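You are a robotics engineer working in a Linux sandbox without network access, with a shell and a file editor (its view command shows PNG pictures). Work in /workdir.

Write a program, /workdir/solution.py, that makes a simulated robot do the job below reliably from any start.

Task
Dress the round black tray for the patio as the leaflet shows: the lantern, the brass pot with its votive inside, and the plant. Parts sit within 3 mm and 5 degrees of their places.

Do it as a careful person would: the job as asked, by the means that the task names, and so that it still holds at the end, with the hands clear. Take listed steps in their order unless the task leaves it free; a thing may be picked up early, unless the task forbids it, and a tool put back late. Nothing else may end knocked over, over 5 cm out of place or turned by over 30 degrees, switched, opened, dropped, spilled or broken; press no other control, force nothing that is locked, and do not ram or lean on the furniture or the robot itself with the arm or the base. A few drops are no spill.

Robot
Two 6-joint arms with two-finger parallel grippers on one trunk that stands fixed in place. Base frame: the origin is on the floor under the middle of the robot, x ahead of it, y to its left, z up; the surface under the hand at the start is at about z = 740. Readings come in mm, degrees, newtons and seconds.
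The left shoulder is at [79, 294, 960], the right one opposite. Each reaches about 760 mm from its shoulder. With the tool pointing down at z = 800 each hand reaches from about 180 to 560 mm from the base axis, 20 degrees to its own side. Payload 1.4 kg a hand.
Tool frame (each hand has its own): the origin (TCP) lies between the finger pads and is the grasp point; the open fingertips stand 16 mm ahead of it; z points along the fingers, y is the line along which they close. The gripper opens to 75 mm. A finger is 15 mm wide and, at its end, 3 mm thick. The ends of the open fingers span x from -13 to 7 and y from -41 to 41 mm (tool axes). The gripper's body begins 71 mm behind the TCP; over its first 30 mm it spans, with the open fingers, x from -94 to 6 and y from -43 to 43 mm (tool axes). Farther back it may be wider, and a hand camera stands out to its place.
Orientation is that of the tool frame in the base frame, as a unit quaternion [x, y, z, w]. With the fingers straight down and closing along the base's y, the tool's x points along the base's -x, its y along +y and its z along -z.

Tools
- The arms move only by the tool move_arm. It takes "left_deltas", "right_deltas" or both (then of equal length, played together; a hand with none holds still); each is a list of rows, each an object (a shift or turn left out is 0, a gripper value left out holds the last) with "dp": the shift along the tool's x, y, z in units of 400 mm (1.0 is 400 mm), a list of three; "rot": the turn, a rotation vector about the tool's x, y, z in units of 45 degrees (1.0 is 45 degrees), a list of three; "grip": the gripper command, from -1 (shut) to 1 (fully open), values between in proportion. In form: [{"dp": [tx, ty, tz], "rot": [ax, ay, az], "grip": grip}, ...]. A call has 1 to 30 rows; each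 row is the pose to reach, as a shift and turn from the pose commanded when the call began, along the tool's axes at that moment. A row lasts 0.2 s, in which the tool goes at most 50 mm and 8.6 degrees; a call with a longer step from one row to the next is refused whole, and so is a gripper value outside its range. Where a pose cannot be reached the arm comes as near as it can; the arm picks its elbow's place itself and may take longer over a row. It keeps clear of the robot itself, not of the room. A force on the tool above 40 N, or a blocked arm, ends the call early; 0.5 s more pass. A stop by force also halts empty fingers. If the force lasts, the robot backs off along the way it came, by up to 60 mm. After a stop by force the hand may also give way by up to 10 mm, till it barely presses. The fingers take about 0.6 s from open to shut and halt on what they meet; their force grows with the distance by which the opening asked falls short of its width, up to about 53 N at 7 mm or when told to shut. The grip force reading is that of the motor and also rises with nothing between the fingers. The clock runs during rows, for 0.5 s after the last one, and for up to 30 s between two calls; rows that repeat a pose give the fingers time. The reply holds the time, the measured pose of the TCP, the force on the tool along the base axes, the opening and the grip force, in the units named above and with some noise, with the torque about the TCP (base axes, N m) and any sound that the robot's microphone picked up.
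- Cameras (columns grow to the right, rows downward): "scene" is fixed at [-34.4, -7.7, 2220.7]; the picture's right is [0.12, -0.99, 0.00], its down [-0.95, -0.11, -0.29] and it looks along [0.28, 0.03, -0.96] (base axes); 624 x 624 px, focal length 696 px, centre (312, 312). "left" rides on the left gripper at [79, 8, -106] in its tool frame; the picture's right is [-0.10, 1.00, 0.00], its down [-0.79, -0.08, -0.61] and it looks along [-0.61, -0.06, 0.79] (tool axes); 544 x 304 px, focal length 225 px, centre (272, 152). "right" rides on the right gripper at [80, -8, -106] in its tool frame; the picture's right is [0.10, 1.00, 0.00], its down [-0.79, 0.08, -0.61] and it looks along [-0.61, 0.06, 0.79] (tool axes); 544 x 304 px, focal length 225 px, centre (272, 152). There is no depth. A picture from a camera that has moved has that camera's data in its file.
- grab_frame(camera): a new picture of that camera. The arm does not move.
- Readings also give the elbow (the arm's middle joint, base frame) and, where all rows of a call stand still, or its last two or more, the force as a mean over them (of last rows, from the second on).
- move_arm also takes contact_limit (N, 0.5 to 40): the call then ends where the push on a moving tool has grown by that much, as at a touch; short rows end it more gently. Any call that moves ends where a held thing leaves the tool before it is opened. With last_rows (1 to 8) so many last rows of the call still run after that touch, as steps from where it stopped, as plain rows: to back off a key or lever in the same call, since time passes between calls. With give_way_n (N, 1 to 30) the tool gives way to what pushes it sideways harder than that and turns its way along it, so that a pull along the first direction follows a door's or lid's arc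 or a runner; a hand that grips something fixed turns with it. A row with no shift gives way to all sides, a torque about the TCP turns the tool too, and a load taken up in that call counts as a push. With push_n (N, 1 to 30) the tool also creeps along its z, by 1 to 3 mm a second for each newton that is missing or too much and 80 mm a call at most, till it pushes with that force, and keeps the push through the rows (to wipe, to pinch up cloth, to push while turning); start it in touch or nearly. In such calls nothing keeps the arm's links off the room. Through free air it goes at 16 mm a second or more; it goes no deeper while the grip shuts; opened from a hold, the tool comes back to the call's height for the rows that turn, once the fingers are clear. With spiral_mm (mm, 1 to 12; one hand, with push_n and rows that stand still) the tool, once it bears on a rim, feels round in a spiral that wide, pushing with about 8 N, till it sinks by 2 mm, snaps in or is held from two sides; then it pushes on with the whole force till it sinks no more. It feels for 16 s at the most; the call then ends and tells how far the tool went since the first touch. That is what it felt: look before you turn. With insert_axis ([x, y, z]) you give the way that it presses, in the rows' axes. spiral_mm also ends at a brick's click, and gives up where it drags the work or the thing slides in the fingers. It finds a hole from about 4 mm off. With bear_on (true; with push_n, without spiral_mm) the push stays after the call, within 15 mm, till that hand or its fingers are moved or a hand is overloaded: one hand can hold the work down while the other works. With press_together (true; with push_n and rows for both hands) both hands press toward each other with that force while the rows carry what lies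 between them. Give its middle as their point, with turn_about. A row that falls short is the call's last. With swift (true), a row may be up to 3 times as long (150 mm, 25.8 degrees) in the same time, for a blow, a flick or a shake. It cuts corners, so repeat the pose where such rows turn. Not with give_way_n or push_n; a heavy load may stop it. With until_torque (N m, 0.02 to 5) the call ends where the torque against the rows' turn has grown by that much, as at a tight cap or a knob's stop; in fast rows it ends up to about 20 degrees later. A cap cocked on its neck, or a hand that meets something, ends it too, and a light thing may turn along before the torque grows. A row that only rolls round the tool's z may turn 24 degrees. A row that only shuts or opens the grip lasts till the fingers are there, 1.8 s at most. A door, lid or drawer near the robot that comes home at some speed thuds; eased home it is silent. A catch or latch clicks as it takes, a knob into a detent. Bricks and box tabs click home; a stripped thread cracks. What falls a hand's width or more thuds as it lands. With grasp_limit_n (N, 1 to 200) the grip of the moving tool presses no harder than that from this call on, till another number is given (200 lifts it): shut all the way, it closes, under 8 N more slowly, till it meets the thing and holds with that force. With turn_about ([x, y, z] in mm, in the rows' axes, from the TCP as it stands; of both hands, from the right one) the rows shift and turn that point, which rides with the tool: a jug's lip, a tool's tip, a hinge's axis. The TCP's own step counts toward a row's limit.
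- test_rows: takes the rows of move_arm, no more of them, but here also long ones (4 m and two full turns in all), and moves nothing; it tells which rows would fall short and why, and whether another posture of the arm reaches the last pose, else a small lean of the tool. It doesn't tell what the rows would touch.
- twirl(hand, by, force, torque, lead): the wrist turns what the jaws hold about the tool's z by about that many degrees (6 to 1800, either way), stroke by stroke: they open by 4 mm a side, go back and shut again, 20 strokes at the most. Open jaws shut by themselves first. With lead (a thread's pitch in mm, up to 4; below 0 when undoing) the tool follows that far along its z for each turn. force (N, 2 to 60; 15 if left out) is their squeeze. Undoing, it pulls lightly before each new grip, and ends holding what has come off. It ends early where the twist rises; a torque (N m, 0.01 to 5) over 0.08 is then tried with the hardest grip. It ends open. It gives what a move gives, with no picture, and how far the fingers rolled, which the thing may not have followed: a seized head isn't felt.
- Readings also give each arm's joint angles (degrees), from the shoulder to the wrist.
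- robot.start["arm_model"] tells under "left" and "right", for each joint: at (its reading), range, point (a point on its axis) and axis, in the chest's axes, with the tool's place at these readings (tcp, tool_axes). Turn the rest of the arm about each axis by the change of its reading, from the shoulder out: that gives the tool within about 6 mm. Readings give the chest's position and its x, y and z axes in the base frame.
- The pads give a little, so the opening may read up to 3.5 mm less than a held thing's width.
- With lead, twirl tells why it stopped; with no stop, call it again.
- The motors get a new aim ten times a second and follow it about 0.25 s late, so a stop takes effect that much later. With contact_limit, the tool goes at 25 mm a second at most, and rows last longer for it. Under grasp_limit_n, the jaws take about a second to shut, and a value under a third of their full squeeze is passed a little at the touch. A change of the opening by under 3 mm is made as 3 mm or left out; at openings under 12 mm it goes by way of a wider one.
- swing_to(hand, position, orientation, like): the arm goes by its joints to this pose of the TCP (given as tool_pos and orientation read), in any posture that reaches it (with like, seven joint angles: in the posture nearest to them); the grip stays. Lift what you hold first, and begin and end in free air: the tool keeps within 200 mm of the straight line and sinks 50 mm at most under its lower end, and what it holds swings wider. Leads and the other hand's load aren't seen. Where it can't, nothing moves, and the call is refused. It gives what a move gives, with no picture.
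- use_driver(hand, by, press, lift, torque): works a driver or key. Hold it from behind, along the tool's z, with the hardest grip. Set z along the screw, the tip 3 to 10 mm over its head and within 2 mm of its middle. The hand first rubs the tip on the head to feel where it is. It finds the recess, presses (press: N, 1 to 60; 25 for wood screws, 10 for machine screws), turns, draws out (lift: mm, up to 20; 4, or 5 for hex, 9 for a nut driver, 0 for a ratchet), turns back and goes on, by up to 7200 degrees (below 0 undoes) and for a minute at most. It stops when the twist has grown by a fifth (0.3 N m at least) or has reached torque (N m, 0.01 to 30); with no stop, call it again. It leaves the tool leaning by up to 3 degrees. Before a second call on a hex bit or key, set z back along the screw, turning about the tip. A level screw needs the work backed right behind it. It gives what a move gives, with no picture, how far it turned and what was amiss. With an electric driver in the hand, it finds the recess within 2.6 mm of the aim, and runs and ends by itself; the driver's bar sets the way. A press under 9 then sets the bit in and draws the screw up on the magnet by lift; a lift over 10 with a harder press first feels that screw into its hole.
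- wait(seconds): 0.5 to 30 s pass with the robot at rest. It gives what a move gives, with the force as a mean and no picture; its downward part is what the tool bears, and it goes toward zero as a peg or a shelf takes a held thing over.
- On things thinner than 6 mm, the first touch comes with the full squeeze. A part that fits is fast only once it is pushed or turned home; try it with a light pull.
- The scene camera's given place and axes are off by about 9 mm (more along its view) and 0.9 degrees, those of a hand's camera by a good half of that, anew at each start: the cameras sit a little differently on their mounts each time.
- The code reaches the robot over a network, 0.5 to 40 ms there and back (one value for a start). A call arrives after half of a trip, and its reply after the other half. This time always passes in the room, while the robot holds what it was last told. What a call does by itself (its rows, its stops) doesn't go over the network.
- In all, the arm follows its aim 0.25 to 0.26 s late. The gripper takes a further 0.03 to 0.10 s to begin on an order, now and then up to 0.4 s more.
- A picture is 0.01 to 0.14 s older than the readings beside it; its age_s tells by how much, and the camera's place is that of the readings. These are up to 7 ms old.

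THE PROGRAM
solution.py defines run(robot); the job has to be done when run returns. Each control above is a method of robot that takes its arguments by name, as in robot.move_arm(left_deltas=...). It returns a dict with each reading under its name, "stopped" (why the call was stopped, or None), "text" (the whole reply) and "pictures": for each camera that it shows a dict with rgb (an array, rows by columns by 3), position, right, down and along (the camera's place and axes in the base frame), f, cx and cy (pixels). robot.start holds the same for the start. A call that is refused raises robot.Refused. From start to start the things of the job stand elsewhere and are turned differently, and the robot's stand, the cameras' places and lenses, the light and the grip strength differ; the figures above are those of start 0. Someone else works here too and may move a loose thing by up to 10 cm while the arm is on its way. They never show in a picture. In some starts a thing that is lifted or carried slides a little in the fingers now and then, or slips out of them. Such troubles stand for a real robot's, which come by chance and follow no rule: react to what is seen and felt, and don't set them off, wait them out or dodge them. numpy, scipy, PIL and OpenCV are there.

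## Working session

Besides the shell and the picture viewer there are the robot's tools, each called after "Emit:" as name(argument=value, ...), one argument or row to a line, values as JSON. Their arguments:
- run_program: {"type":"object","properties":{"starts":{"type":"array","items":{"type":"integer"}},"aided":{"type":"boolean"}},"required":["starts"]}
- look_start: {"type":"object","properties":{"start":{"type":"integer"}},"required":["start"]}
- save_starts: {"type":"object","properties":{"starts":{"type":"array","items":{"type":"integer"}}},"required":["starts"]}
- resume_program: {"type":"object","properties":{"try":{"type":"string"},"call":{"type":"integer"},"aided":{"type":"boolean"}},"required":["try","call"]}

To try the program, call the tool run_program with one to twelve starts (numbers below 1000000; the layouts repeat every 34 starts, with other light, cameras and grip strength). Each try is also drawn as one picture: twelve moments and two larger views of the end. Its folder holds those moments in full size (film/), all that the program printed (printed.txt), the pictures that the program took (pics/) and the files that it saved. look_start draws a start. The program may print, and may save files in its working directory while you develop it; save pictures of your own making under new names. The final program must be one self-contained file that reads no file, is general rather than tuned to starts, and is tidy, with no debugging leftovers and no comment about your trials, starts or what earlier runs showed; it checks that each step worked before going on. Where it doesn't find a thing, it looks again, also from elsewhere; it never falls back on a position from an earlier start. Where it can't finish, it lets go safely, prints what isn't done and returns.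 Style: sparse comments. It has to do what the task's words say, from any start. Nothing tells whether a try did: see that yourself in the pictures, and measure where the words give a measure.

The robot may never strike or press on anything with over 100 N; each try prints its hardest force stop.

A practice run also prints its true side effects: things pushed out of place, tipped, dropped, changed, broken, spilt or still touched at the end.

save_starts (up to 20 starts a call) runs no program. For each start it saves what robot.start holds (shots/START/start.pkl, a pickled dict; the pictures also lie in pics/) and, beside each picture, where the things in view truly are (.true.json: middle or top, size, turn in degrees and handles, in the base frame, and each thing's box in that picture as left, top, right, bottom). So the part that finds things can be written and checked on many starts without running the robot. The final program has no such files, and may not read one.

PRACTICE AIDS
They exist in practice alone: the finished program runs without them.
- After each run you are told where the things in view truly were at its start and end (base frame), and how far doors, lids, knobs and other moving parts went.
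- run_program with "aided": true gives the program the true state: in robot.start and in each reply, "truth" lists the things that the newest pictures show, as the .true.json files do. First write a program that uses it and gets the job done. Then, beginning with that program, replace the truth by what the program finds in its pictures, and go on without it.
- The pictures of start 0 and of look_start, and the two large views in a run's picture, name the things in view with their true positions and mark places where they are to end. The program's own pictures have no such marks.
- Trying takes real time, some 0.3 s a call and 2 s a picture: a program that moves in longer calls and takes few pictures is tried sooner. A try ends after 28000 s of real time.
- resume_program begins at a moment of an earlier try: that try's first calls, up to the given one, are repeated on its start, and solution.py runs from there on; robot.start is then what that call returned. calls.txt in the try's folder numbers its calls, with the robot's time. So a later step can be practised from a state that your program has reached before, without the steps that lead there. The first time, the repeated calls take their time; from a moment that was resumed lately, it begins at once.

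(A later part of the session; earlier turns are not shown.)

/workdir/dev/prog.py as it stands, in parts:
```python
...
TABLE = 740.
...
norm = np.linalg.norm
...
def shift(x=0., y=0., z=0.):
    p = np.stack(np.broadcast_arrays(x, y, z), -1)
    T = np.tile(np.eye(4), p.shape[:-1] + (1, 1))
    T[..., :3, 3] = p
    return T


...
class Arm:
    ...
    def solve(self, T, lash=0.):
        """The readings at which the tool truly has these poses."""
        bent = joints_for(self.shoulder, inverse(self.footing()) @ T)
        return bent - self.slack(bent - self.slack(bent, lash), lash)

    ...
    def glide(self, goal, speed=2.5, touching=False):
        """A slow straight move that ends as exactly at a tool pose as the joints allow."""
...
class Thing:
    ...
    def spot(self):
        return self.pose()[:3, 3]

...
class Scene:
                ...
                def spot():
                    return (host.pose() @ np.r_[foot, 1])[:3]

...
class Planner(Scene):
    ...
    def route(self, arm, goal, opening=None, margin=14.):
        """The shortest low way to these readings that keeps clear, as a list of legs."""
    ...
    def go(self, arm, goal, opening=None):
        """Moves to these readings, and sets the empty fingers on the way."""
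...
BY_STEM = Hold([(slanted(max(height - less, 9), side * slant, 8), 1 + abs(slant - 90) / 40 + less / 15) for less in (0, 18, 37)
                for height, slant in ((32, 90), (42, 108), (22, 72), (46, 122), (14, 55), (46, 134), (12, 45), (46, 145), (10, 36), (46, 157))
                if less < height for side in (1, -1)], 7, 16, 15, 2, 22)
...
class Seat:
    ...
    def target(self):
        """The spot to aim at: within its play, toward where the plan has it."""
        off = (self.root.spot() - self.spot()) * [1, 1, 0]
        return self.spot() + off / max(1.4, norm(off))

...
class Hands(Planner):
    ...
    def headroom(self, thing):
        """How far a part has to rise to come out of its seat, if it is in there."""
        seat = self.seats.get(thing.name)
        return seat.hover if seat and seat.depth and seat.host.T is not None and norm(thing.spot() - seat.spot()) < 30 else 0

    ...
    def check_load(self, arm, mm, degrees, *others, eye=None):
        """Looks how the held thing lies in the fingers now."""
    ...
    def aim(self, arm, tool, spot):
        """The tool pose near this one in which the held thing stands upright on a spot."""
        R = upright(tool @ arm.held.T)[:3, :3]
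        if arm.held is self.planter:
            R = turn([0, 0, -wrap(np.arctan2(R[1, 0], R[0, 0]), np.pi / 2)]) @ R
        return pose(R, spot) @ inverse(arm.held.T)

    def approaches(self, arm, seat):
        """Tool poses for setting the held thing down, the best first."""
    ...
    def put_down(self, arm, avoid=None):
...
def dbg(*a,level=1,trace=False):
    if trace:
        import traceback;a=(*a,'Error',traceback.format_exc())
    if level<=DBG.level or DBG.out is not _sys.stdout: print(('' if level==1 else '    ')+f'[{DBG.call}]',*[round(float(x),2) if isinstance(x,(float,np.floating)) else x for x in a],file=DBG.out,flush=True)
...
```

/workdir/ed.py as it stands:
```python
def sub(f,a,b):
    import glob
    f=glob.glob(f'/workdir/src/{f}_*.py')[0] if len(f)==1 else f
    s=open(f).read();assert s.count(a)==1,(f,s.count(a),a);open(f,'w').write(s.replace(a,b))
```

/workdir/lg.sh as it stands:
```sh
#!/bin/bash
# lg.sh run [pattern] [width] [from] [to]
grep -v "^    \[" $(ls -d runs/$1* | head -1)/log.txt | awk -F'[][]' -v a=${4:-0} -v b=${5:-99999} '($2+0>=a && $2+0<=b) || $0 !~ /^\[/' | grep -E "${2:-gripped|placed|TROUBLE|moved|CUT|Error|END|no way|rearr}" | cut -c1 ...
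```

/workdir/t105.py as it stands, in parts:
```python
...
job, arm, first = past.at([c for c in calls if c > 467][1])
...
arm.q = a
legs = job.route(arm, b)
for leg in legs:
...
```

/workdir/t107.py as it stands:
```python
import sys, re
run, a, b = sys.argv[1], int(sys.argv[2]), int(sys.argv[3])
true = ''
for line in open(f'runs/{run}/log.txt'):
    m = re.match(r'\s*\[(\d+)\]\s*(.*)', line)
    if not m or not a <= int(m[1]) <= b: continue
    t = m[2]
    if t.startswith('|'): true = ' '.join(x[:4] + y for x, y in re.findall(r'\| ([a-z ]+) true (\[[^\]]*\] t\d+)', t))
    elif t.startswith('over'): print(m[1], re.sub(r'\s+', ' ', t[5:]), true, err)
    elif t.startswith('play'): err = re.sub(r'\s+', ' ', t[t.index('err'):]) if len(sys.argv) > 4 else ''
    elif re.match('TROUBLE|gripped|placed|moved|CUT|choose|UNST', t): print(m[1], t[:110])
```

```bash
cd /workdir && sed -n 1,126p src/b_shapes.py; cat src/h_sprigs.py; cat ed.py
```

```text
# ---------------------------------------------------------------- shapes

FOCAL, CENTRE, WIDTH, HEIGHT = 224.7, np.array([271.5, 151.5]), 544, 304
TINTS = np.float32([[1, -.5, -.5], [-1, -.5, -.7], [.5, -.5, 1], [.15, 0, 1], [0, 1, -.6], [0, -1, .1], [0, 0, 0]])
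PALE, DARK, BRASS, GOLD, PINK, GREEN, ANY = range(7)
ALL, NEAR, FAR = 0, 1, -1
IN, OUT, EITHER = 1, -1, 0


class Shape:
    """A profile, revolved about z or drawn out along y, and the edges that show in a picture.

    rings: radius, height, tint, the side that has the tint, the arc that shows[, centre x, y].
    Of several radii and heights, the outermost forms the edge.
    walls: radius and height at both ends, tint. lines: two ends, tint; the tint lies to the left.
    paint: radius, height and colour. fades: a tint that is lost in the hand's shadow.
    give: how far it may be brushed. waist: the height that it rests on when it lies on its side.
    """
    PAD, CELL = 40., .5

    def __init__(self, profile, rings=(), walls=(), lines=(), depth=None, paint=(), kg=0.,
                 tip=False, give=0., fades=None, waist=None):
        self.profile = np.array(profile, float)
        self.rings, self.walls, self.lines, self.depth, self.paint, self.kg = rings, walls, lines, depth, paint, kg
        self.tip, self.give, self.fades = tip, give, fades
        self.radius, self.height = abs(self.profile[:, 0]).max(), self.profile[:, 1].max()
        self.span = np.sqrt(self.radius ** 2 + self.height ** 2 / 4 + (depth or 0) ** 2 / 4)
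        self.on_side = waist and shift(z=self.radius) @ spin(Y, np.pi / 2) @ shift(z=-waist)
        self.corner = np.array([-self.radius, 0]) - self.PAD
        cells = ((np.array([self.radius, self.height]) + self.PAD - self.corner) / self.CELL).astype(int)
        solid = np.zeros(cells[::-1] + 1, np.uint8)
        for side in (1,) if depth else (1, -1):
            cv2.fillPoly(solid, [np.int32(np.round((self.profile * [side, 1] - self.corner) / self.CELL))], 1)
        self.field = (cv2.distanceTransform(1 - solid, cv2.DIST_L2, 5)
                      - cv2.distanceTransform(solid, cv2.DIST_L2, 5) + solid) * self.CELL
        if depth:
            self.skin = np.array([(x, y, z) for x, z in subdivide(self.profile, 40) for y in np.linspace(-depth / 2, depth / 2, 15)])
        else:
            hull = cv2.convexHull(np.float32(np.vstack([self.profile, self.profile * [0, 1]])))[:, 0]
            rim = subdivide(self.profile if self.profile[1, 0] < 5 else np.vstack([hull, hull[:1]]), 22)
            self.skin = np.vstack([circle(r, z, np.linspace(0, 2 * np.pi, int(r / 3) + 4)[1:]) for r, z in rim if r > 2])

    def distance(self, p):
        across = p[..., X] if self.depth else np.hypot(p[..., X], p[..., Y])
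        u, v = (across - self.corner[0]) / self.CELL + .5, (p[..., Z] - self.corner[1]) / self.CELL + .5
        i, j = np.clip(u, 0, self.field.shape[1] - 1), np.clip(v, 0, self.field.shape[0] - 1)
        d = self.field[j.astype(int), i.astype(int)] + .7 * self.CELL * np.maximum(abs(u - i), abs(v - j))
        return np.maximum(d, abs(p[..., Y]) - self.depth / 2) if self.depth else d

    def edges(self, T, plain=False):
        """Points, directions, tints and sides of the edges that face a camera; T is the pose it sees."""
        eye = inverse(T)[:3, 3]
        bearing, rows = np.arctan2(eye[Y], eye[X]), [np.zeros((0, 8))]

        def count(length, middle, most):
            return int(np.clip(length * FOCAL / norm(eye - middle) / 3, 4, most))

        def add(points, way, tint, side):
            rows.append(np.c_[points, way + 0 * points, np.tile([tint, side], (len(points), 1))])

        for r, z, tint, side, arc, *centre in self.rings:
            if plain and centre:
                continue
            r, z, middle = np.atleast_1d(r), np.atleast_1d(z), np.r_[centre or (0, 0), 0]
            a = bearing + np.linspace(0, 2 * np.pi, max(10, count(2 * np.pi * r[0], middle + [0, 0, z[0]], 140)), endpoint=False)
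            out = circle(1, 0, a)
            sight = unit(eye - middle - circle(r[0], z[0], a))
            up = np.sign(sight[0, Z])
            facing = up * (sight * out).sum(1)
            k = (np.outer(up * sight[:, Z], r) - np.outer(facing, z)).argmax(1)
            keep = (abs(sight[:, Z]) > .2) & (arc * facing >= 0)
            add((middle + circle(r[k], z[k], a))[keep], np.cross([0, 0, up], out[keep]), tint, side)
        for r0, z0, r1, z1, tint in self.walls:
            aside = np.hypot(eye[X], eye[Y])
            if aside > 1.5 * max(r0, r1):
                length = np.hypot(r1 - r0, z1 - z0) * aside / norm(eye - [0, 0, z1])
                f = np.linspace(0, 1, count(length, [0, 0, z1], 30))[:, None]
                for side in (1, -1):
                    a = bearing + side * np.arccos(r0 / aside)
                    ends = circle(r0, z0, a), circle(r1, z1, a)
                    add(ends[0] + f * (ends[1] - ends[0]), side * unit(ends[1] - ends[0]), tint, IN)
                if self.tip:
                    across = circle(1, 0, bearing + np.pi / 2)
                    down, a = np.cross(across, unit(eye)), np.linspace(-1.1, 1.1, 6)[:, None]
                    down *= -np.sign(down[Z])
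                    add([0, 0, r0] + r0 * (down * np.cos(a) + across * np.sin(a)), across * np.cos(a) - down * np.sin(a), tint, IN)
        for a, b, tint in self.lines:
            a, b = np.array(a, float), np.array(b, float)
            n = count(norm(b - a), (a + b) / 2, 40)
            add(a + (np.arange(n)[:, None] + .5) / n * (b - a), unit(b - a), tint, IN)
        return np.vstack(rows)

    def sketch(self, eye):
        """A few of the edges, as seen from a point of its own frame."""
        edges = self.edges(shift(*-eye), True)
        edges = edges[~self.hides(edges[:, :3], eye, 2., -.8)]
        return edges[::len(edges) // 40 + 1]

    def hides(self, points, eye, start, skin):
        """Which of these points, given in its own frame, it hides from the eye."""
        sight = unit(eye - points)
        middle = [0, 0, self.height / 2] - points
        nearest = (middle * sight).sum(1)
        hidden = (norm(middle - nearest[:, None] * sight, axis=1) < self.span) & (nearest > -self.span)
        if hidden.any():
            t = np.maximum(nearest[hidden] - self.span, start)[:, None] + np.arange(0, 2 * self.span, max(1.5, 2 * skin))
            inside = self.distance(points[hidden, None] + sight[hidden, None] * t[..., None]) < skin
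            hidden[hidden] = (inside & (t < norm(eye - points[hidden], axis=1)[:, None])).any(1)
        return hidden


def circle(r, z, a):
    return np.stack([r * np.cos(a), r * np.sin(a), z + 0 * a], -1)


def subdivide(points, step):
    points = np.asarray(points, float)
    parts = [np.linspace(a, b, int(norm(b - a) / step) + 1, endpoint=False) for a, b in zip(points, points[1:])]
    return np.vstack(parts + [points[-1:]])


def outline(corners, tint):
    return [(a, b, tint) for a, b in zip(corners, corners[1:])]



# ---------------------------------------------------------------- sprigs

FINGERTIP = np.array([-4.5, 0, 16])


class Gardener(Hands):
    """Sprigs are planted with a slanted grip on their leaves, while the other hand watches."""

    def holes(self):
        """The planter's holes as seats, the farthest first."""
        seats = [Seat(self.planter, hole - [0, 0, SPRIG_DEPTH], SPRIG_DEPTH, SPRIG_DEPTH + 22) for hole in HOLES]
        return sorted(seats, key=lambda seat: -seat.spot() @ [2, 1, 0])

    def lookouts(self, arm, tool, mouth):
        """Readings for the other arm to watch a hole from, from two sides if there is room."""
        watcher, now = self.other(arm), arm.q
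        probes = mouth + np.array([[0, 0, 2], [0, 0, 14], [0, 0, 30]])
        arm.q = arm.solve(self.aim(arm, tool, mouth + [0, 0, 3]))
        posts = [list(itertools.islice(self.viewpoints(watcher, probes, 175, 48, bearing * RAD, row=70), 4)) for bearing in (60, 200, 135)]
        arm.q = now
        return [some for some in posts if some]

    def plant(self, arm, seat):
        """Sets the held sprig into a hole. It is let go only once it has gone well in."""
        sprig, watcher = arm.held, self.other(arm)
        for tool in self.approaches(arm, seat):
            if posts := self.lookouts(arm, tool, seat.spot() + [0, 0, SPRIG_DEPTH]):
                break
        else:
            raise Trouble('the hole cannot be watched')

        def move(height, aside=0.):
            above = sprig.spot()[Z] - seat.spot()[Z] - SPRIG_DEPTH
            touching = min(height, above) < 2
            if touching and height > max(above, 0):
                arm.glide(shift(z=height + 2 - above) @ arm.tool(), touching=True)
            arm.glide(self.aim(arm, tool, seat.spot() + aside + [0, 0, SPRIG_DEPTH + height]), touching=height < 2)
            if touching:
                self.planter.loosen((.2, .2, 0), (0, 0, .2))
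            self.check_load(arm, .15, .7 + touching, self.planter, eye=watcher)
            beside, above = seat.miss(sprig)
            return beside, above - SPRIG_DEPTH

        def enters(depth):
            beside, above = move(-depth)
            return beside < 2.5 and above < 4 - depth

        def take_bearings(mm, degrees):
            self.check_load(arm, mm, degrees, self.planter)
            seen = 0
            for some in posts:
                try:
                    self.go_to_any(watcher, some)
                except Trouble:
                    continue
                self.check_load(arm, 0, 0, self.planter, eye=watcher)
                seat.miss(sprig)  # dbg
                seen += 1
            if not seen:
                raise Trouble('the hole cannot be watched')
            posts.reverse()

        aside = 7 * unit((seat.spot() - self.planter.spot()) * [1, 1, 0])
        self.go(arm, arm.solve(self.aim(arm, tool, seat.spot() + aside + [0, 0, SPRIG_DEPTH + 32])))
        take_bearings(1, 3)
        move(16, aside)
        for attempt in range(6):
            if attempt > 1:
                move(24)
                take_bearings(1.5, 4)
            move(10)
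            for more in (0, .2, .4, .6):
                if move(6)[0] < 1 + more:
                    break
            if enters(9) and enters(21):
                break
        else:
            raise Trouble('the sprig does not go into its hole')
        self.leave_upright(arm, seat, self.aim(arm, tool, seat.spot()))
        view = self.look(watcher, self.planter, sprig)
        self.park(watcher)
        return view

    def leave_upright(self, arm, seat, tool):
        """A sprig may tip to any side in its hole. So it is let go leaning toward the hand, and then nudged upright."""
        sprig, ahead, drift = arm.held, unit(tool[:3, 2] * [1, 1, 0]), np.zeros(3)

        def fork(depth):
            """The tool pose in which the half-shut fingertips are this deep in the leaves of an upright sprig."""
            return pose(tool[:3, :3], seat.spot() + [0, 0, 108] + (depth - 16) * ahead) @ shift(*-FINGERTIP)

        pivot = seat.spot() + [0, 0, SPRIG_DEPTH / 2]
        with contextlib.suppress(Trouble):
            arm.glide(pose(turn(3.3 * RAD * np.cross(ahead, UP)), pivot) @ shift(*-pivot - [0, 0, .5]) @ tool, touching=True)
        sprig.hand_to(None)
        dbg('release', 50)
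        arm.grip(arm.hold.width + 13)
        arm.hold = None
        self.socket(sprig, seat.spot())
        arm.glide(fork(-14), 4.)
        arm.grip(32)
        self.look(arm, self.planter)
        for depth in -3.5, .2, .2, .2:
            arm.glide(shift(*-drift) @ fork(depth))
            self.look(arm, self.planter)
            off = gap(arm.tool() @ shift(*FINGERTIP), fork(depth) @ shift(*FINGERTIP))[:3]
            dbg('nudge', depth, off @ np.c_[ahead, np.cross(UP, ahead), UP] + [depth, 0, 0])
            if depth + off @ ahead > -.7:
                break
            drift += .6 * np.clip(off, -2.5, 2.5)
        arm.glide(arm.tool() @ shift(z=-25), 4.)

    def shows_planted(self, sprig, views):
        """Whether a sprig shows in its hole: in these pictures, or else in closer ones."""
        if any(self.leafy(view, sprig) for view in views):
            return True
        self.park(self.left)
        for slant in 5, 25, 40:
            self.view_from(self.right, sprig.spot() + [0, 0, LEAVES], 210, slant, through=self.sprigs)
            if self.leafy(self.look(self.right, self.planter), sprig):
                return True
        return False
def sub(f,a,b):
    import glob
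    f=glob.glob(f'/workdir/src/{f}_*.py')[0] if len(f)==1 else f
    s=open(f).read();assert s.count(a)==1,(f,s.count(a),a);open(f,'w').write(s.replace(a,b))
```

```bash
cd /workdir && cat > tmp/edit_034.py <<'E'
from ed import sub
sub('g', '''        seat = self.seats.get(thing.name)
        return seat.hover if seat and seat.depth and seat.host.T is not None and norm(thing.spot() - seat.spot()) < 30 else 0
''', '''        seat = self.seats.get(thing.name)
        if not (seat and seat.depth and seat.host.T is not None):
            return 0
        off = thing.spot() - seat.spot()
        return np.clip(seat.hover - off[Z], 0, seat.hover) if norm(off[:2]) < 30 else 0
''')
sub('g', '''    def put_down(self, arm, avoid=None):
''', '''    def put_down(self, arm, avoid=None):
        if self.headroom(arm.held) > 10:
            arm.glide(shift(z=self.headroom(arm.held)) @ arm.tool(), 3., touching=True)
''')
sub('g', '''        """Brings the held part down on its seat, again and again until it sits right."""
        thing, tool, drift = arm.held, self.approaches(arm, seat)[0], np.zeros(3)
''', '''        """Brings the held part down on its seat, again and again until it sits right.

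        The aim learns from misses: in the air (drift), on the seat's rim (shy) and inside it (lead).
        """
        thing, tool = arm.held, self.approaches(arm, seat)[0]
        drift, shy, lead = np.zeros((3, 3))
''')
sub('g', '''            arm.glide(self.aim(arm, tool, seat.target() - drift + [0, 0, height]), touching=height < seat.depth + 1.5)
''', '''            spot = seat.target() - drift - (shy if height > 0 else lead)
            arm.glide(self.aim(arm, tool, spot + [0, 0, height]), touching=height < seat.depth + 1.5)
''')
sub('g', '''            off = thing.spot() - seat.target()
            if height > seat.depth or not seat.depth:
                drift[:2] = np.clip(drift[:2] + .35 * np.clip(off[:2], -2, 2), -2.5, 2.5)
            return''', '''            off = thing.spot() - seat.target() + shy * (height > 0)
            if height > seat.depth or not seat.depth:
                drift[:2] = np.clip(drift[:2] + .35 * np.clip(off[:2], -2, 2), -2.5, 2.5)
            elif off[Z] > seat.depth - 2.5:
                shy[:2] = np.clip(shy[:2] + .7 * off[:2] / max(norm(off[:2]), 1), -1.3, 1.3)
            elif height < 0:
                lead[:2] = np.clip(lead[:2] + .55 * np.clip(off[:2], -2, 2), -1.6, 1.6)
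            dbg('aim', drift[:2], shy[:2], lead[:2], level=2)
            return''')
sub('g', '''        for attempt in range(6):
            if seat.depth and attempt in ((0, 2, 4) if thing.name == 'pot lid' else (1, 3)):''',
'''        for attempt in range(8):
            if seat.depth and attempt in ((0, 2, 4) if thing.name == 'pot lid' else (1, 3)):''')
sub('g', '''            if beside < seat.leeway + .12 * attempt and above < 3''', '''            if beside < seat.leeway + .1 * attempt and above < 3''')
sub('g', '''        self.go(arm, arm.solve(shift(z=25) @ tool))
        self.check_load(arm, 1, 2)''', '''        swings = arm.hold is BY_STEM  # the leaves may sink, and must not catch on anything
        self.go(arm, arm.solve(shift(z=25) @ tool), level=TABLE + 150 * swings)
        self.check_load(arm, 1, 2)''')
sub('f', '''    def route(self, arm, goal, opening=None, margin=14.):
        """The shortest low way to these readings that keeps clear, as a list of legs."""''',
'''    def route(self, arm, goal, opening, level, margin=14.):
        """The shortest low way to these readings that keeps clear, if possible above a level, as a list of legs."""''')
sub('f', '''        stages = [[self.raised''', '''        heights.sort(key=lambda pair: level > TABLE and (spots[:, Z] + pair).min() < level)
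        stages = [[self.raised''')
sub('f', "return self.route(arm, goal, opening, 5.)", "return self.route(arm, goal, opening, level, 5.)")
sub('f', "def go(self, arm, goal, opening=None):", "def go(self, arm, goal, opening=None, level=TABLE):")
sub('f', "self.route(arm, goal, None if opening is None else max(opening, arm.width))", "self.route(arm, goal, None if opening is None else max(opening, arm.width), level)")
E
python tmp/edit_034.py 2>&1 || PYTHONPATH=. python tmp/edit_034.py; grep -n "route(" src/*.py; python build.py; sed -i 's/legs = job.route(arm, b)/legs = job.route(arm, b, None, TABLE + 150)/' t105.py; OMP_NUM_THREADS=1 python t105.py | tail -32 | cut -c1-120
```

```text
src/f_plan.py:73:    def route(self, arm, goal, opening, level, margin=14.):
src/f_plan.py:124:            return self.route(arm, goal, opening, level, 5.)
src/f_plan.py:129:        legs = self.route(arm, goal, None if opening is None else max(opening, arm.width), level)
 [ -0.2  -1.   -0.   -1.9]
 [  0.9  -0.2  -0.3  16.7]
 [  0.    0.    0.    1. ]]
[-24.7  63.4  47.1  45.1   0.9  31.3] [ 10.2  11.8 135.6  23.   19.7 -68.1]
leg 10
[ 587.4 -514.3  806.3] [-24.7  63.4  47.1  45.1   0.9  31.3] hand 64.6 27 sprig 22.9 774.2
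[ 584.3 -513.   829.6] [-24.6  61.2  46.   48.4   0.9  31.3] hand 77.9 125 sprig 34.3 797.5
[ 581.2 -511.8  852.9] [-24.6  59.4  44.   52.2   0.9  31.3] hand 82.1 111 sprig 50.1 820.8
[ 578.1 -510.5  876.3] [-24.6  58.3  40.8  56.5   0.9  31.3] hand 87.8 95 sprig 64.6 844.2
[ 575.  -509.3  899.6] [-24.6  58.   36.   61.5   0.9  31.3] hand 100.0 95 sprig 80.3 867.5
leg 28
[ 573.5 -508.6  911.3] [-24.6  58.3  32.7  64.5   0.9  31.3] hand 108.2 95 sprig 88.2 879.2
[ 555.7 -488.9  911.3] [-23.6  49.6  48.9  57.6   3.5  22.7] hand 108.3 95 sprig 82.3 879.1
[ 537.9 -469.2  911.3] [-22.4  43.5  59.6  53.7   5.8  14.2] hand 108.3 95 sprig 82.3 879.1
[ 520.1 -449.5  911.3] [-21.   38.3  68.2  51.3   8.    5.8] hand 100.0 95 sprig 82.3 879.0
[ 502.3 -429.8  911.3] [-19.4  33.7  75.6  49.6  10.   -2.4] hand 94.1 95 sprig 82.3 879.0
[ 484.5 -410.1  911.3] [-17.5  29.4  82.1  48.6  11.7 -10.5] hand 92.6 95 sprig 82.3 879.0
[ 466.7 -390.4  911.3] [-15.4  25.2  88.2  48.   13.3 -18.4] hand 92.6 95 sprig 82.3 878.9
[ 448.9 -370.7  911.3] [-13.   21.3  93.7  47.8  14.6 -26.1] hand 92.7 95 sprig 82.4 878.9
[ 431.1 -351.   911.3] [-10.4  17.4  98.8  47.9  15.8 -33.5] hand 92.8 95 sprig 84.4 878.9
[ 413.3 -331.3  911.3] [ -7.5  13.7 103.6  48.2  16.8 -40.7] hand 92.9 95 sprig 87.3 878.9
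[ 395.5 -311.6  911.3] [ -4.2  10.  108.   48.8  17.6 -47.5] hand 93.0 95 sprig 90.1 878.9
[ 377.7 -291.9  911.3] [ -0.6   6.5 112.   49.5  18.3 -53.9] hand 98.6 95 sprig 95.7 878.9
[ 359.9 -272.1  911.3] [  3.5   3.1 115.6  50.4  18.9 -60. ] hand 111.6 105 sprig 98.4 878.9
[ 342.1 -252.4  911.3] [  7.9  -0.  118.8  51.3  19.4 -65.5] hand 127.4 111 sprig 98.4 878.9
leg 11
[ 333.2 -242.6  911.3] [ 10.2  -1.5 120.3  51.8  19.7 -68.2] hand 134.0 117 sprig 98.4 879.0
[ 333.2 -242.6  888.4] [ 10.2   0.1 124.1  46.3  19.7 -68.2] hand 129.0 125 sprig 82.4 856.1
[ 333.2 -242.6  865.6] [ 10.2   2.2 127.6  40.7  19.7 -68.2] hand 118.9 15 sprig 70.5 833.3
[ 333.2 -242.6  842.7] [ 10.2   4.8 130.7  34.9  19.7 -68.2] hand 103.9 27 sprig 62.1 810.4
[ 333.2 -242.6  819.9] [ 10.2   8.1 133.4  29.   19.7 -68.1] hand 87.9 27 sprig 53.9 787.6
[ 333.2 -242.6  797. ] [ 10.2  11.8 135.6  23.   19.7 -68.1] hand 71.9 27 sprig 53.0 764.7
```

```bash
cd /workdir && python - <<'E'
from ed import sub
sub('f', "key=lambda pair: level > TABLE and (spots[:, Z] + pair).min() < level", "key=lambda pair: (spots[:, Z] + pair).min() < level")
E
python build.py; ./lg.sh 033_start339 "" 130; ./lg.sh 033_start310 "TROUBLE|moved|CUT|END|rearr" 130; sed -i "s/^true = ''/true = err = ''/" t107.py
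```

```text
[59] gripped planter 4.4
[75] placed planter [('planter', np.float64(0.6))]
[87] gripped pot 5.1
[104] TROUBLE Trouble('the pot is not in its place')
[114] gripped pot 5.1
[130] TROUBLE Trouble('the pot is not in its place')
[142] gripped pot 4.8
[158] placed pot [('pot', np.float64(0.5))]
[169] gripped lantern base 55.1
[187] placed lantern base [('lantern base', np.float64(0.6))]
[197] gripped votive 39.1
[213] placed votive [('pot', np.float64(0.3)), ('votive', np.float64(0.5))]
[223] gripped candle 45.2
[241] placed candle [('lantern base', np.float64(0.9)), ('candle', np.float64(0.7))]
[251] gripped sleeve 6.5
[289] placed sleeve [('lantern base', np.float64(0.7)), ('candle', np.float64(1.3)), ('sleeve', np.float64(0.1))]
[300] gripped pot lid 16.7
[303] TROUBLE Trouble('the pot lid cannot be brought to its place')
[320] moved pot lid 0.56 0.8 [-0.18 -1.53 -1.42 -2.02 -1.29  0.1 ]
[322] gripped pot lid 17.0
[391] moved pot lid 0.57 0.94 [ 0.09  1.56 -0.44  3.4   0.75 -0.77]
[402] TROUBLE Trouble('the pot lid does not go into its place')
[419] gripped pot lid 16.7
[444] placed pot lid [('pot', np.float64(7.1)), ('votive', np.float64(5.4)), ('pot lid', np.float64(6.7))]
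[454] gripped pot lid 17.0
[476] gripped votive 39.1
[499] gripped pot 4.8
[517] placed pot [('pot', np.float64(0.2))]
[528] gripped votive 39.4
[550] placed votive [('pot', np.float64(0.2)), ('votive', np.float64(0.3))]
[560] moved pot lid 0.54 0.85 [-0.03  0.16 -0.8  -1.29  2.56 -1.42]
[562] gripped pot lid 16.7
[587] placed pot lid [('pot', np.float64(0.8)), ('votive', np.float64(0.2)), ('pot lid', np.float64(0.8))]
[597] gripped lantern lid 22.8
[614] placed lantern lid [('lantern base', np.float64(0.5)), ('candle', np.float64(0.9)), ('sleeve', np.float64(0.5)), ('lantern l
[647] gripped sprig 36.7
[685] placed sprig
[689] rearrange 0.4 37 False
[695] TROUBLE Trouble('the sprig is not where it was')
[725] gripped sprig 36.0
[740] moved sprig 0.53 0.72 [ 1.12 -3.9   2.79 -0.03 -0.02 -0.26]
[742] moved sprig 0.56 0.8 [-2.37  4.28  0.34 -1.12 -0.85 -0.16]
[764] placed sprig
[769] rearrange 2.2 37 False
[778] gripped sprig 36.4
[804] gripped sprig 35.7
[853] placed sprig
[857] rearrange 2.73 7 False
[865] gripped sprig 5.4
[889] gripped sprig 36.0
[929] placed sprig
[937] END cpu 164.4 calls 937
[292] moved pot lid 0.74 0.87 [-0.13  1.07  0.01  2.6   1.52 -1.16]
[462] moved sprig 0.72 0.93 [ 5.22 -2.32  0.85  0.57  1.16  1.47]
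[487] rearrange 1.9 7 False
[564] rearrange 2.34 7 False
[644] END cpu 116.39 calls 644
```

```bash
cd /workdir && python t107.py 033_start339 80 160 | cut -c1-120; grep -v "^    \[" runs/033_start339/log.txt | awk -F'[][]' '$2>=98 && $2<=104' | cut -c1-170; python t107.py 033_start339 290 445 | cut -c1-110;  grep -v "^    \[" runs/033_start339/log.txt | awk -F'[][]' '$2>=292 && $2<=303' | cut -c1-170
```

```text
87 gripped pot 5.1
95 pot [ 0.7 0.83 17.01] 0.13 tray[443  87 750] t0 pot[366 124 793] t0 
97 pot [0.52 0.97 5.88] 0.06 tray[443  87 750] t0 pot[366 124 782] t0 
99 pot [-0.43 -0.54 -0.07] 0.14 tray[443  87 750] t0 pot[364 123 776] t0 
104 pot [-1.39 0.36 0.17] 0.07 tray[443  87 750] t0 pot[364 123 776] t0 
104 TROUBLE Trouble('the pot is not in its place')
106 choose pot left 0.64 pitch 8.0
106 choose pot left 0.67 pitch 8.0
114 gripped pot 5.1
121 pot [-0.19 -0.28 16.34] 0.11 tray[443  87 750] t0 pot[365 122 793] t0 
123 pot [-0.77 0.17 5.4 ] 0.21 tray[443  87 750] t0 pot[364 122 782] t0 
125 pot [-0.72 0.16 -0.01] 0.05 tray[443  87 750] t0 pot[364 122 776] t0 
130 pot [-1.85 0.46 0.13] 0.07 tray[443  87 750] t0 pot[364 122 776] t0 
130 TROUBLE Trouble('the pot is not in its place')
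132 choose pot left 1.46 pitch 0.0
132 choose pot right 1.4 pitch 16.0
142 gripped pot 4.8
149 pot [-1.78 -0.77 14.75] 0.23 tray[443  87 750] t0 pot[363 121 791] t0 
151 pot [-1. -0.95 4.98] 0.47 tray[443  87 750] t0 pot[364 121 781] t0 
153 pot [0.12 0.51 0.29] 0.11 tray[443  87 750] t0 pot[365 122 776] t0 
158 pot [-0.32 0.38 -0.13] 0.03 tray[443  87 750] t0 pot[365 122 776] t0 
158 placed pot [('pot', np.float64(0.5))]
[99] look 45 left tray:127/67 pott:285/93 leat:42/50 vote:71/70 blok:22/59 cane:16/100
[99]      | tray true [443  87 750] t0 y-91 err [ 1.2 -3.1 -0.4] t0.0 | pot true [364 123 776] t0 y-41 err [ 3.  -3.7 -0.5] t0.1
[99] over pot [-0.43 -0.54 -0.07] 0.14
[102] look 46 left tray:135/79 pott:371/96 leat:48/77 plar:144/94 vote:92/91 blok:44/66 cane:25/100
[102]      | tray true [443  87 750] t0 y-91 err [ 1.2 -3.1 -0.4] t0.0 | pot true [364 123 776] t0 y-41 err [ 2.7 -3.4 -0.5] t0.1
[104] look 47 left tray:119/94 pott:268/96 plar:246/100 lane:135/87 land:16/100 blok:54/93 sprg:20/100
[104]      | tray true [443  87 750] t0 y-91 err [ 1.2 -3.  -0.4] t0.0 | pot true [364 123 776] t0 y-41 err [ 2.1 -2.8 -0.3] t0.1
[104] over pot [-1.39  0.36  0.17] 0.07
[104] TROUBLE Trouble('the pot is not in its place')
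292 choose pot lid right 0.47 pitch 16.0
292 choose pot lid right 0.47 pitch 16.0
300 gripped pot lid 16.7
303 TROUBLE Trouble('the pot lid cannot be brought to its place')
312 choose pot lid right 0.69 pitch 16.0
312 choose pot lid left 1.39 pitch 32.0
320 moved pot lid 0.56 0.8 [-0.18 -1.53 -1.42 -2.02 -1.29  0.1 ]
322 gripped pot lid 17.0
330 pot lid [-0.97 0.63 38.93] 0.48 pot[365 122 776] t0 pot [365 121 861] t3 
333 pot lid [-1.56 0.02 37.95] 2.61 pot[365 122 776] t0 pot [365 122 859] t3 
337 pot lid [ 0.85 0.44 24.06] 1.41 pot[365 122 776] t0 pot [366 122 846] t2 
339 pot lid [ 1.06 -1.39 14.25] 1.02 pot[365 122 776] t0 pot [366 120 837] t2 
341 pot lid [-0.73 0.49 12.5 ] 0.3 pot[365 122 776] t0 pot [365 121 834] t3 
343 pot lid [ 0.87 -1.95 1.94] 0.4 pot[365 121 777] t2 pot [367 119 824] t3 
346 pot lid [-0.06 1.38 24.37] 0.45 pot[366 120 776] t0 pot [366 120 846] t3 
348 pot lid [-0.92 1.23 12.52] 0.03 pot[366 120 776] t0 pot [366 120 834] t3 
350 pot lid [ 1.61 -0.39 2.3 ] 0.54 pot[366 120 777] t1 pot [368 118 824] t3 
353 pot lid [-0.65 0.52 40.36] 0.21 pot[367 120 776] t0 pot [367 119 863] t3 
356 pot lid [-1.25 0.52 39.14] 2.43 pot[367 120 776] t0 pot [366 120 861] t3 
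360 pot lid [-0.31 1.21 23.32] 1.17 pot[367 120 776] t0 pot [367 120 846] t1 
362 pot lid [-2.26 1.56 12.01] 0.5 pot[367 120 776] t0 pot [365 120 834] t2 
364 pot lid [-1.77 0.62 12.08] 0.3 pot[367 120 776] t0 pot [366 119 834] t3 
366 pot lid [-0.81 0.35 12.39] 0.06 pot[367 120 776] t0 pot [367 118 834] t3 
368 pot lid [ 1.25 -1.26 2.12] 0.32 pot[367 119 777] t2 pot [369 117 824] t3 
371 pot lid [-0.97 1.59 23.3 ] 0.25 pot[368 118 776] t0 pot [367 118 845] t3 
373 pot lid [ 0.45 1.54 12.64] 0.1 pot[368 118 776] t0 pot [369 118 834] t3 
375 pot lid [-0.06 0.7 12.57] 0.09 pot[368 118 776] t0 pot [369 117 834] t3 
377 pot lid [ 1.59 -1.16 2.15] 0.42 pot[368 118 777] t2 pot [370 115 824] t3 
380 pot lid [-0.68 1.06 40.31] 0.01 pot[369 117 776] t0 pot [369 116 862] t3 
383 pot lid [-0.66 1.83 36.55] 2.71 pot[369 117 776] t0 pot [368 118 861] t3 
387 pot lid [-0.95 0.26 24.12] 0.9 pot[369 117 776] t0 pot [369 117 847] t2 
389 pot lid [-0.08 0.07 13.61] 0.96 pot[369 117 776] t0 pot [369 116 836] t2 
391 moved pot lid 0.57 0.94 [ 0.09  1.56 -0.44  3.4   0.75 -0.77]
391 pot lid [ 1.99 -1.3 3.26] 2.27 pot[370 116 777] t2 pot [372 115 824] t2 
394 pot lid [-1.95 0.42 22.92] 0.38 pot[370 116 776] t0 pot [368 116 843] t0 
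396 pot lid [ 0.41 1.16 12.88] 0.19 pot[370 116 776] t0 pot [371 117 833] t1 
398 pot lid [-0.64 1.49 11.69] 0.32 pot[370 116 776] t0 pot [370 118 832] t0 
400 pot lid [0.33 0.16 1.91] 0.15 pot[370 116 776] t0 pot [370 117 823] t0 
402 pot lid [ 1.32 -0.98 1.54] 0.23 pot[370 116 776] t0 pot [371 116 822] t0 
402 TROUBLE Trouble('the pot lid does not go into its place')
411 choose pot lid left 0.82 pitch 16.0
411 choose pot lid left 1.84 pitch 0.0
419 gripped pot lid 16.7
426 pot lid [-0.16 0.73 39. ] 0.2 pot[370 116 776] t0 pot [369 117 859] t1 
428 pot lid [ 0.31 1.16 35.3 ] 2.0 pot[370 116 776] t0 pot [370 117 859] t1 
431 pot lid [-3.49 1.49 24.58] 0.88 pot[370 116 776] t0 pot [367 119 846] t2 
433 pot lid [-1.25 2.28 12.62] 0.69 pot[370 116 776] t0 pot [369 119 834] t1 
435 pot lid [-2.2 0.68 12.37] 0.33 pot[370 116 776] t0 pot [368 117 833] t0 
437 pot lid [ 0.08 -0.32 12.82] 0.03 pot[370 116 776] t0 pot [370 116 834] t0 
439 pot lid [-0.47 0.21 1.23] 0.09 pot[370 116 776] t0 pot [369 117 822] t0 
444 pot lid [-0.43 0.19 1.43] 0.12 pot[370 116 776] t0 pot [369 117 822] t0 
444 placed pot lid [('pot', np.float64(7.1)), ('votive', np.float64(5.4)), ('pot lid', np.float64(6.7))]
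444 UNSTACK pot
[292] look 130 right potd:110/98 tray:58/91 blok:33/100 leat:38/100 sprg:24/88 sprg:14/93
[292]      | pot lid true [ 266 -301  762] t0 y-83 err [-0.5 -2.4  0.5] t0.1
[292] choose pot lid right 0.47 pitch 16.0
[292] choose pot lid right 0.47 pitch 16.0
[294] look 131 right potd:137/91 sprg:22/77 blok:64/91 sprg:14/86
[294]      | pot lid true [ 266 -301  762] t0 y-83 err [-0.4 -2.4  0.6] t0.1
[296] look 132 right potd:156/80 sprg:20/75 blok:60/83 sprg:14/93
[296]      | pot lid true [ 266 -301  762] t0 y-83 err [-0.4 -2.4  0.6] t0.1
[298] look 133 right potd:148/78 sprg:20/85 blok:47/55
[298]      | pot lid true [ 266 -301  762] t0 y-83 err [-0.4 -2.4  0.6] t0.1
[298] at grasp [-2.36 -0.35  0.57 -0.11  0.08 -0.22]
[300] gripped pot lid 16.7
[301] look 134 right potd:135/89 sprg:20/95 blok:101/84
[301]      | pot lid true [ 265 -302  763] t0 y-83 err [-2.  -1.  -0.1] t2.5
[303] look 135 right potd:134/87 sprg:20/95 blok:103/90
[303]      | pot lid true [ 264 -302  787] t0 y-83 err [-1.5 -0.9  0.2] t2.6
[303] lifted pot lid 16.7 [ 0.3  -0.01  0.32 -0.22 -2.53 -0.59]
[303] TROUBLE Trouble('the pot lid cannot be brought to its place')
```

```bash
cd /workdir && cat > t111.py <<'E'
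import sys, re, glob, collections, numpy as np
np.set_printoptions(precision=2, suppress=True, linewidth=200)
NAMES = ('sleeve', 'candle', 'votive', 'pot lid', 'lantern lid')
out = collections.defaultdict(list); last = collections.defaultdict(list)
for f in sorted(glob.glob('runs/0*/log.txt')):
    run = f.split('/')[1]
    if not sys.argv[1] <= run[:3] <= sys.argv[2]: continue
    held = None; rows = []
    def flush():
        if not rows or held not in NAMES: return
        own = rows[0][0]; ks = [k for k, r in enumerate(rows) if r[0] != own]
        if ks and ks[0] + 2 < len(rows):
            k = ks[0]; out[held].append([np.r_[rows[j][1], rows[j][2]] for j in (k - 1, k, k + 1, k + 2)])
        air = [r for r in rows if r[0] == own and 9 < r[3] < 30]
        if air: last[held].append(np.r_[air[-1][1], air[-1][2]])
    for line in open(f):
        m = re.match(r'\s*\[(\d+)\]\s*(.*)', line)
        if not m: continue
        t = m[2]
        g = re.match(r'gripped ([a-z ]+) \d', t)
        if g or t.startswith('END') or t.startswith('placed'):
            flush(); rows = []; held = g and g[1]
        if t.startswith('look'): eye = t.split()[2]
        if t.startswith('|'): es = re.findall(r'\| ([a-z ]+) true \[[^\]]*\] t\d+ y\S+ err \[([^\]]*)\] t(\S+)', t)
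        o = re.match(r'over ([a-z ]+) \[(.*)\] (\S+)', t)
        if o and o[1] == held and len(es) == 2 and es[1][0] == held:
            e = [np.array(list(map(float, x[1].split()))) for x in es]
            true_t = float(re.findall(r'\] t(\d+) y', prev_true)[-1])
            rows.append((eye, e[1] - e[0], abs(float(o[3]) - true_t), float(o[2].split()[2])))
        if t.startswith('|'): prev_true = t
for k, v in out.items():
    v = np.array(v); print(k, len(v))
    for j, n in enumerate(('before', 'second', '+1', '+2')): print('  ', n, 'mean', v[:, j].mean(0), 'rms xy', np.sqrt((v[:, j, :2] ** 2).sum(1).mean()).round(2), 'tilt rms', np.sqrt((v[:, j, 3] ** 2).mean()).round(2))
for k, v in last.items():
    v = np.array(v); print('last in air', k, len(v), v.mean(0), 'rms xy', np.sqrt((v[:, :2] ** 2).sum(1).mean()).round(2), 'tilt rms', np.sqrt((v[:, 3] ** 2).mean()).round(2))
E
python t111.py 026 033; grep -n "true" dev/hooks.py | head; grep -n "class Thing" -A75 src/a_geom.py src/d_vision.py | cut -d- -f3- | head -90; grep -n "def fit" -A60 src/d_vision.py
```

```text
sleeve 24
   before mean [ 1.08 -0.27  0.55  0.44] rms xy 2.63 tilt rms 0.6
   second mean [ 0.07 -0.2  -0.25  0.33] rms xy 0.85 tilt rms 0.39
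   +1 mean [0.47 0.1  0.25 0.32] rms xy 1.33 tilt rms 0.37
   +2 mean [0.56 0.08 0.38 0.31] rms xy 1.29 tilt rms 0.37
votive 11
   before mean [-0.34  1.15  0.65  1.01] rms xy 1.6 tilt rms 1.28
   second mean [ 0.1   0.1  -0.36  0.65] rms xy 1.03 tilt rms 0.71
   +1 mean [-0.27  0.47  0.14  0.55] rms xy 1.16 tilt rms 0.71
   +2 mean [-0.4   0.68  0.16  0.32] rms xy 1.26 tilt rms 0.36
candle 5
   before mean [-0.54  0.4  -0.18  0.68] rms xy 0.82 tilt rms 0.75
   second mean [-0.4  -0.22  0.08  0.15] rms xy 0.67 tilt rms 0.19
   +1 mean [-0.58  0.52 -0.22  0.38] rms xy 0.91 tilt rms 0.43
   +2 mean [-0.22  0.52 -0.58  0.53] rms xy 0.87 tilt rms 0.56
pot lid 16
   before mean [-0.19 -0.19  1.5   0.97] rms xy 1.2 tilt rms 1.34
   second mean [0.16 0.56 0.39 1.27] rms xy 1.38 tilt rms 1.55
   +1 mean [0.11 0.45 0.96 0.9 ] rms xy 1.15 tilt rms 1.07
   +2 mean [0.29 0.47 0.96 0.93] rms xy 1.18 tilt rms 1.16
lantern lid 1
   before mean [ 1.1 -0.3 -0.4  0.1] rms xy 1.14 tilt rms 0.1
   second mean [0.2  0.8  0.   0.53] rms xy 0.82 tilt rms 0.53
   +1 mean [0.   0.8  0.3  0.24] rms xy 0.8 tilt rms 0.24
   +2 mean [0.8 0.9 0.5 0.5] rms xy 1.2 tilt rms 0.5
last in air votive 46 [-0.82  0.8   0.54  0.76] rms xy 1.52 tilt rms 0.98
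last in air candle 45 [-0.45  0.37 -0.48  0.73] rms xy 0.82 tilt rms 0.81
last in air sleeve 49 [0.2  0.18 0.43 0.25] rms xy 1.14 tilt rms 0.33
last in air pot lid 48 [0.03 0.03 1.32 0.74] rms xy 1.02 tilt rms 1.15
last in air lantern lid 44 [ 0.48 -0.18 -0.21  0.26] rms xy 0.85 tilt rms 0.34
34:        if m: x=min(m,key=lambda x:norm(c-x['centre']));o+=f" | {t.name} true {np.array(x['centre']).astype(int)} t{x['tilt']} y{x['yaw']:.0f} err {np.round(c-x['centre'],1)} t{t.tilt()/RAD:.1f}"
src/d_vision.py:8:class Thing:
    """A thing and its pose: in the room, or in the tool frame of the arm that holds it."""

    def __init__(self, belief, name):
        self.belief, self.name, self.shape = belief, name, SHAPES[name]
        self.index = belief.add(self, np.zeros(6))
        self.T = self.holder = None
        self.missed, self.shaded = 0, False

    def nudge(self, step):
        if self.T is not None:
            self.T = nudged(self.T, step)

    def put(self, T, sigma):
        self.T, self.holder, self.missed, self.shaded = T, None, 0, False
        self.belief.reset(self.index, sigma)

    def pose(self):
        return self.holder.tool() @ self.T if self.holder else self.T

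    def spot(self):
        return self.pose()[:3, 3]

    def middle(self):
        return (self.pose() @ [0, 0, self.shape.height / 2, 1])[:3]

    def tilt(self):
        return np.arccos(np.clip(self.pose()[Z, Z], -1, 1))

    def jacobian(self):
        J = self.holder.jacobian(self.spot()) if self.holder else np.zeros((6, len(self.belief.P)))
        J[:, self.index] = both(self.holder.tool()) if self.holder else np.eye(6)
        return J

    def spread(self, mm, degrees, about=None):
        """The covariance of a shift and a turn about some point, along the room's axes. Fingers leave little play across them."""
        root = np.diag(sigmas(mm, degrees))
        if self.holder:
            tool = self.holder.tool()
            root, about = both(tool) * [1, .4, 1, .6, 1, .6] @ both(tool).T @ root, tool[:3, 3]
        root = lever(np.zeros(3) if about is None else self.spot() - about) @ root
        return root @ root.T

    def loosen(self, mm, degrees=0., about=None):
        axes = both(self.holder.tool()) if self.holder else np.eye(6)
        self.belief.P[np.ix_(self.index, self.index)] += axes.T @ self.spread(mm, degrees, about) @ axes

    def hand_to(self, arm):
        """From now on it rides with this arm, or with None stands in the room."""
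        T, J = self.pose(), self.jacobian()
        if arm:
            J = both(arm.tool()).T @ (J - arm.jacobian(T[:3, 3]))
            T = inverse(arm.tool()) @ T
            arm.held = self
            arm.friction.expect_load(self.shape.kg)
        elif self.holder:
            self.holder.held = None
            self.holder.friction.expect_load(0)
        self.belief.remap(self.index, J)
        self.T, self.holder = T, arm


def pixels(points):
    return points[..., :2] / np.maximum(points[..., 2:], 1.) * FOCAL + CENTRE


def sample(image, uv, how=cv2.INTER_LINEAR):
    count = uv.size // 2
    flat = np.zeros((count // 256 + 1, 256, 2), np.float32)
    flat.reshape(-1, 2)[:count] = uv.reshape(-1, 2)
    return cv2.remap(image, flat, None, how).reshape(flat.size // 2, -1)[:count].reshape(uv.shape[:-1] + image.shape[2:])


class Fit:
    """A pose in the camera frame, its information matrix and how well its edges matched."""

201:    def fit(self, shape, T, S, others=(), shaded=False):
202-        """Lays a shape's edges on the picture's, starting from the pose T with the covariance S."""
203-        edges, start = self.visible(shape, T, others, shaded), T
204-        if len(edges) < 14:
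205-            return None
206-        G = self.linear(edges, T)[2]
207-        spread = np.percentile(np.sqrt(((G @ S) * G).sum(1)), 80)
208-        if spread > 1:
209-            T = self.search(edges, T, S, spread)
210-            edges = self.visible(shape, T, others, shaded)
211-            if len(edges) < 14:
212-                return None
213-        for reach in (3, 2.5, 2, 2, 2):
214-            uv, normal, G = self.linear(edges, T)
215-            d, strength = self.offsets(edges, uv, normal, reach)
216-            weight = np.clip((strength - .8) / 4, 0, 1) / (1 + (d / (.28 * reach)) ** 2) ** 1.5 / .45 ** 2
217-            swell = edges[:, 7] * weight
218-            pull, total = G.T @ swell, abs(swell).sum() + 1 / (1. if shape.tip else .15) ** 2
219-            H = G.T @ (G * weight[:, None]) - np.outer(pull, pull) / total
220-            b = G.T @ (weight * d) - pull * (swell @ d) / total
221-            off = gap(T, start)
222-            step = S @ np.linalg.solve(np.eye(6) + H @ S, b + H @ off) - off
223-            T, b = nudged(T, step), b - H @ step
224-        rest = np.linalg.solve(H + np.diag(sigmas(30, 20) ** -2), b)
225-        fit = Fit(T, H, len(edges), np.mean((abs(d) < .9) & (strength > 1.8)))
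226-        fit.rest, fit.edges = rest, edges
227-        fit.d, fit.weight, fit.G = d, weight, G  # dbg
228-        return fit
229-
230-    def colours(self, wood):
231-        """Masks of the parts' colours, with the light's cast taken out by the table's colour."""
232-        h, s, v = cv2.split(cv2.cvtColor(cv2.GaussianBlur(np.float32(self.rgb), (0, 0), .8) * np.float32(WOOD / wood), cv2.COLOR_RGB2HSV))
233-        masks = {'black': (v < .42) & (s < .3), 'white': (v > .38) & (s < .22),
234-                 'cream': (v > .42) & (s > .09) & (s < .36) & (h > 36) & (h < 70),
235-                 'brass': (h > 24) & (h < 62) & ((s > .62) | (h > 43) & (s > .35)),
236-                 'pink': ((h > 320) | (h < 24)) & (s > .14),
237-                 'moss': (h > 54) & (h < 115) & (s > .15) & (v < .55)}
238-        return {name: np.uint8(mask) * self.free for name, mask in masks.items()}
```

```bash
cd /workdir && cat > t112.py <<'E'
import sys, re, glob, collections, numpy as np
PLAN = {'planter': (7.7, -84.7)}
PLAN.update({k: (-76.7, 35.8) for k in ('pot', 'votive', 'pot lid')}); PLAN.update({k: (69.9, 48.3) for k in ('lantern base', 'candle', 'sleeve', 'lantern lid')})
data = []
for f in sorted(glob.glob('runs/0*/log.txt')):
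    run = f.split('/')[1]
    if not sys.argv[1] <= run[:3] <= sys.argv[2]: continue
    true, when = {}, {}
    for line in open(f):
        m = re.match(r'\s*\[(\d+)\]\s*(.*)', line)
        if not m: continue
        t = m[2]
        if t.startswith('|'):
            for n, v in re.findall(r'\| ([a-z ]+) true \[([^\]]*)\]', t): true[n] = np.array(list(map(float, v.split())))[:2]; when[n] = int(m[1])
        if t.startswith('placed') and '[' in t:
            for n, e in re.findall(r"\('([a-z ]+)', (?:np.float64\()?([\d.]+)", t):
                if int(m[1]) - when.get(n, 0) < 6 and 'tray' in true:
                    data.append((run, n, float(e), np.linalg.norm(true[n] - true['tray'] - PLAN[n])))
e, t = np.array([d[2:] for d in data]).T
for lo, hi in zip((0, .5, 1, 1.4, 1.8, 2.2, 2.8), (.5, 1, 1.4, 1.8, 2.2, 2.8, 99)):
    k = (e >= lo) & (e < hi)
    if k.any(): print(lo, hi, k.sum(), 'true mean %.2f' % t[k].mean(), '>2.5: %d' % (t[k] > 2.5).sum(), '>3: %d' % (t[k] > 3).sum())
print([(d[0][:3] + d[0][9:], d[1], d[2], round(d[3], 1)) for d in data if (d[2] >= 1.8 or d[3] > 2.6) and d[2] < 4])
E
python t112.py 026 033; sed -n 28,36p dev/hooks.py | cut -c1-200
```

```text
0 0.5 131 true mean 0.91 >2.5: 2 >3: 0
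0.5 1 289 true mean 1.05 >2.5: 5 >3: 0
1 1.4 130 true mean 1.39 >2.5: 8 >3: 2
1.4 1.8 23 true mean 1.50 >2.5: 0 >3: 0
1.8 2.2 8 true mean 1.73 >2.5: 2 >3: 0
2.8 99 6 true mean 11.02 >2.5: 6 >3: 6
[('026122', 'lantern lid', 1.8, np.float64(2.8)), ('027127', 'pot lid', 2.1, np.float64(2.8)), ('027129', 'candle', 1.8, np.float64(1.1)), ('027133', 'pot lid', 1.9, np.float64(1.2)), ('027134', 'pot', 1.3, np.float64(3.6)), ('028149', 'candle', 1.2, np.float64(3.3)), ('028168', 'pot', 1.0, np.float64(2.9)), ('028168', 'pot lid', 1.2, np.float64(2.9)), ('028168', 'sleeve', 2.1, np.float64(1.1)), ('028197', 'pot', 1.8, np.float64(1.1)), ('031216', 'pot lid', 2.0, np.float64(1.9)), ('031218', 'sleeve', 1.8, np.float64(1.7)), ('033338', 'pot lid', 1.2, np.float64(2.9))]
        return
    dbg('look',DBG.n,view.arm.name,' '.join(f"{t.name[:3]}{t.name[-1]}:{f.count}/{f.match*100:.0f}" for t,f in view.fits.items() if f))
    o=''
    for t in first:
        if t.T is None: continue
        c=(t.pose()@[0,0,t.shape.height/2,1])[:3];m=[x for x in DBG.truth if x['name'].endswith(t.name)]
        if m: x=min(m,key=lambda x:norm(c-x['centre']));o+=f" | {t.name} true {np.array(x['centre']).astype(int)} t{x['tilt']} y{x['yaw']:.0f} err {np.round(c-x['centre'],1)} t{t.tilt()/RAD:.1f}"
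    if o: dbg('   ',o)
    if DBG.draw: cv2.imwrite(f'{DBG.dir}/v{DBG.call:03d}.jpg',overlay(job,view)[...,::-1],[1,85])
```

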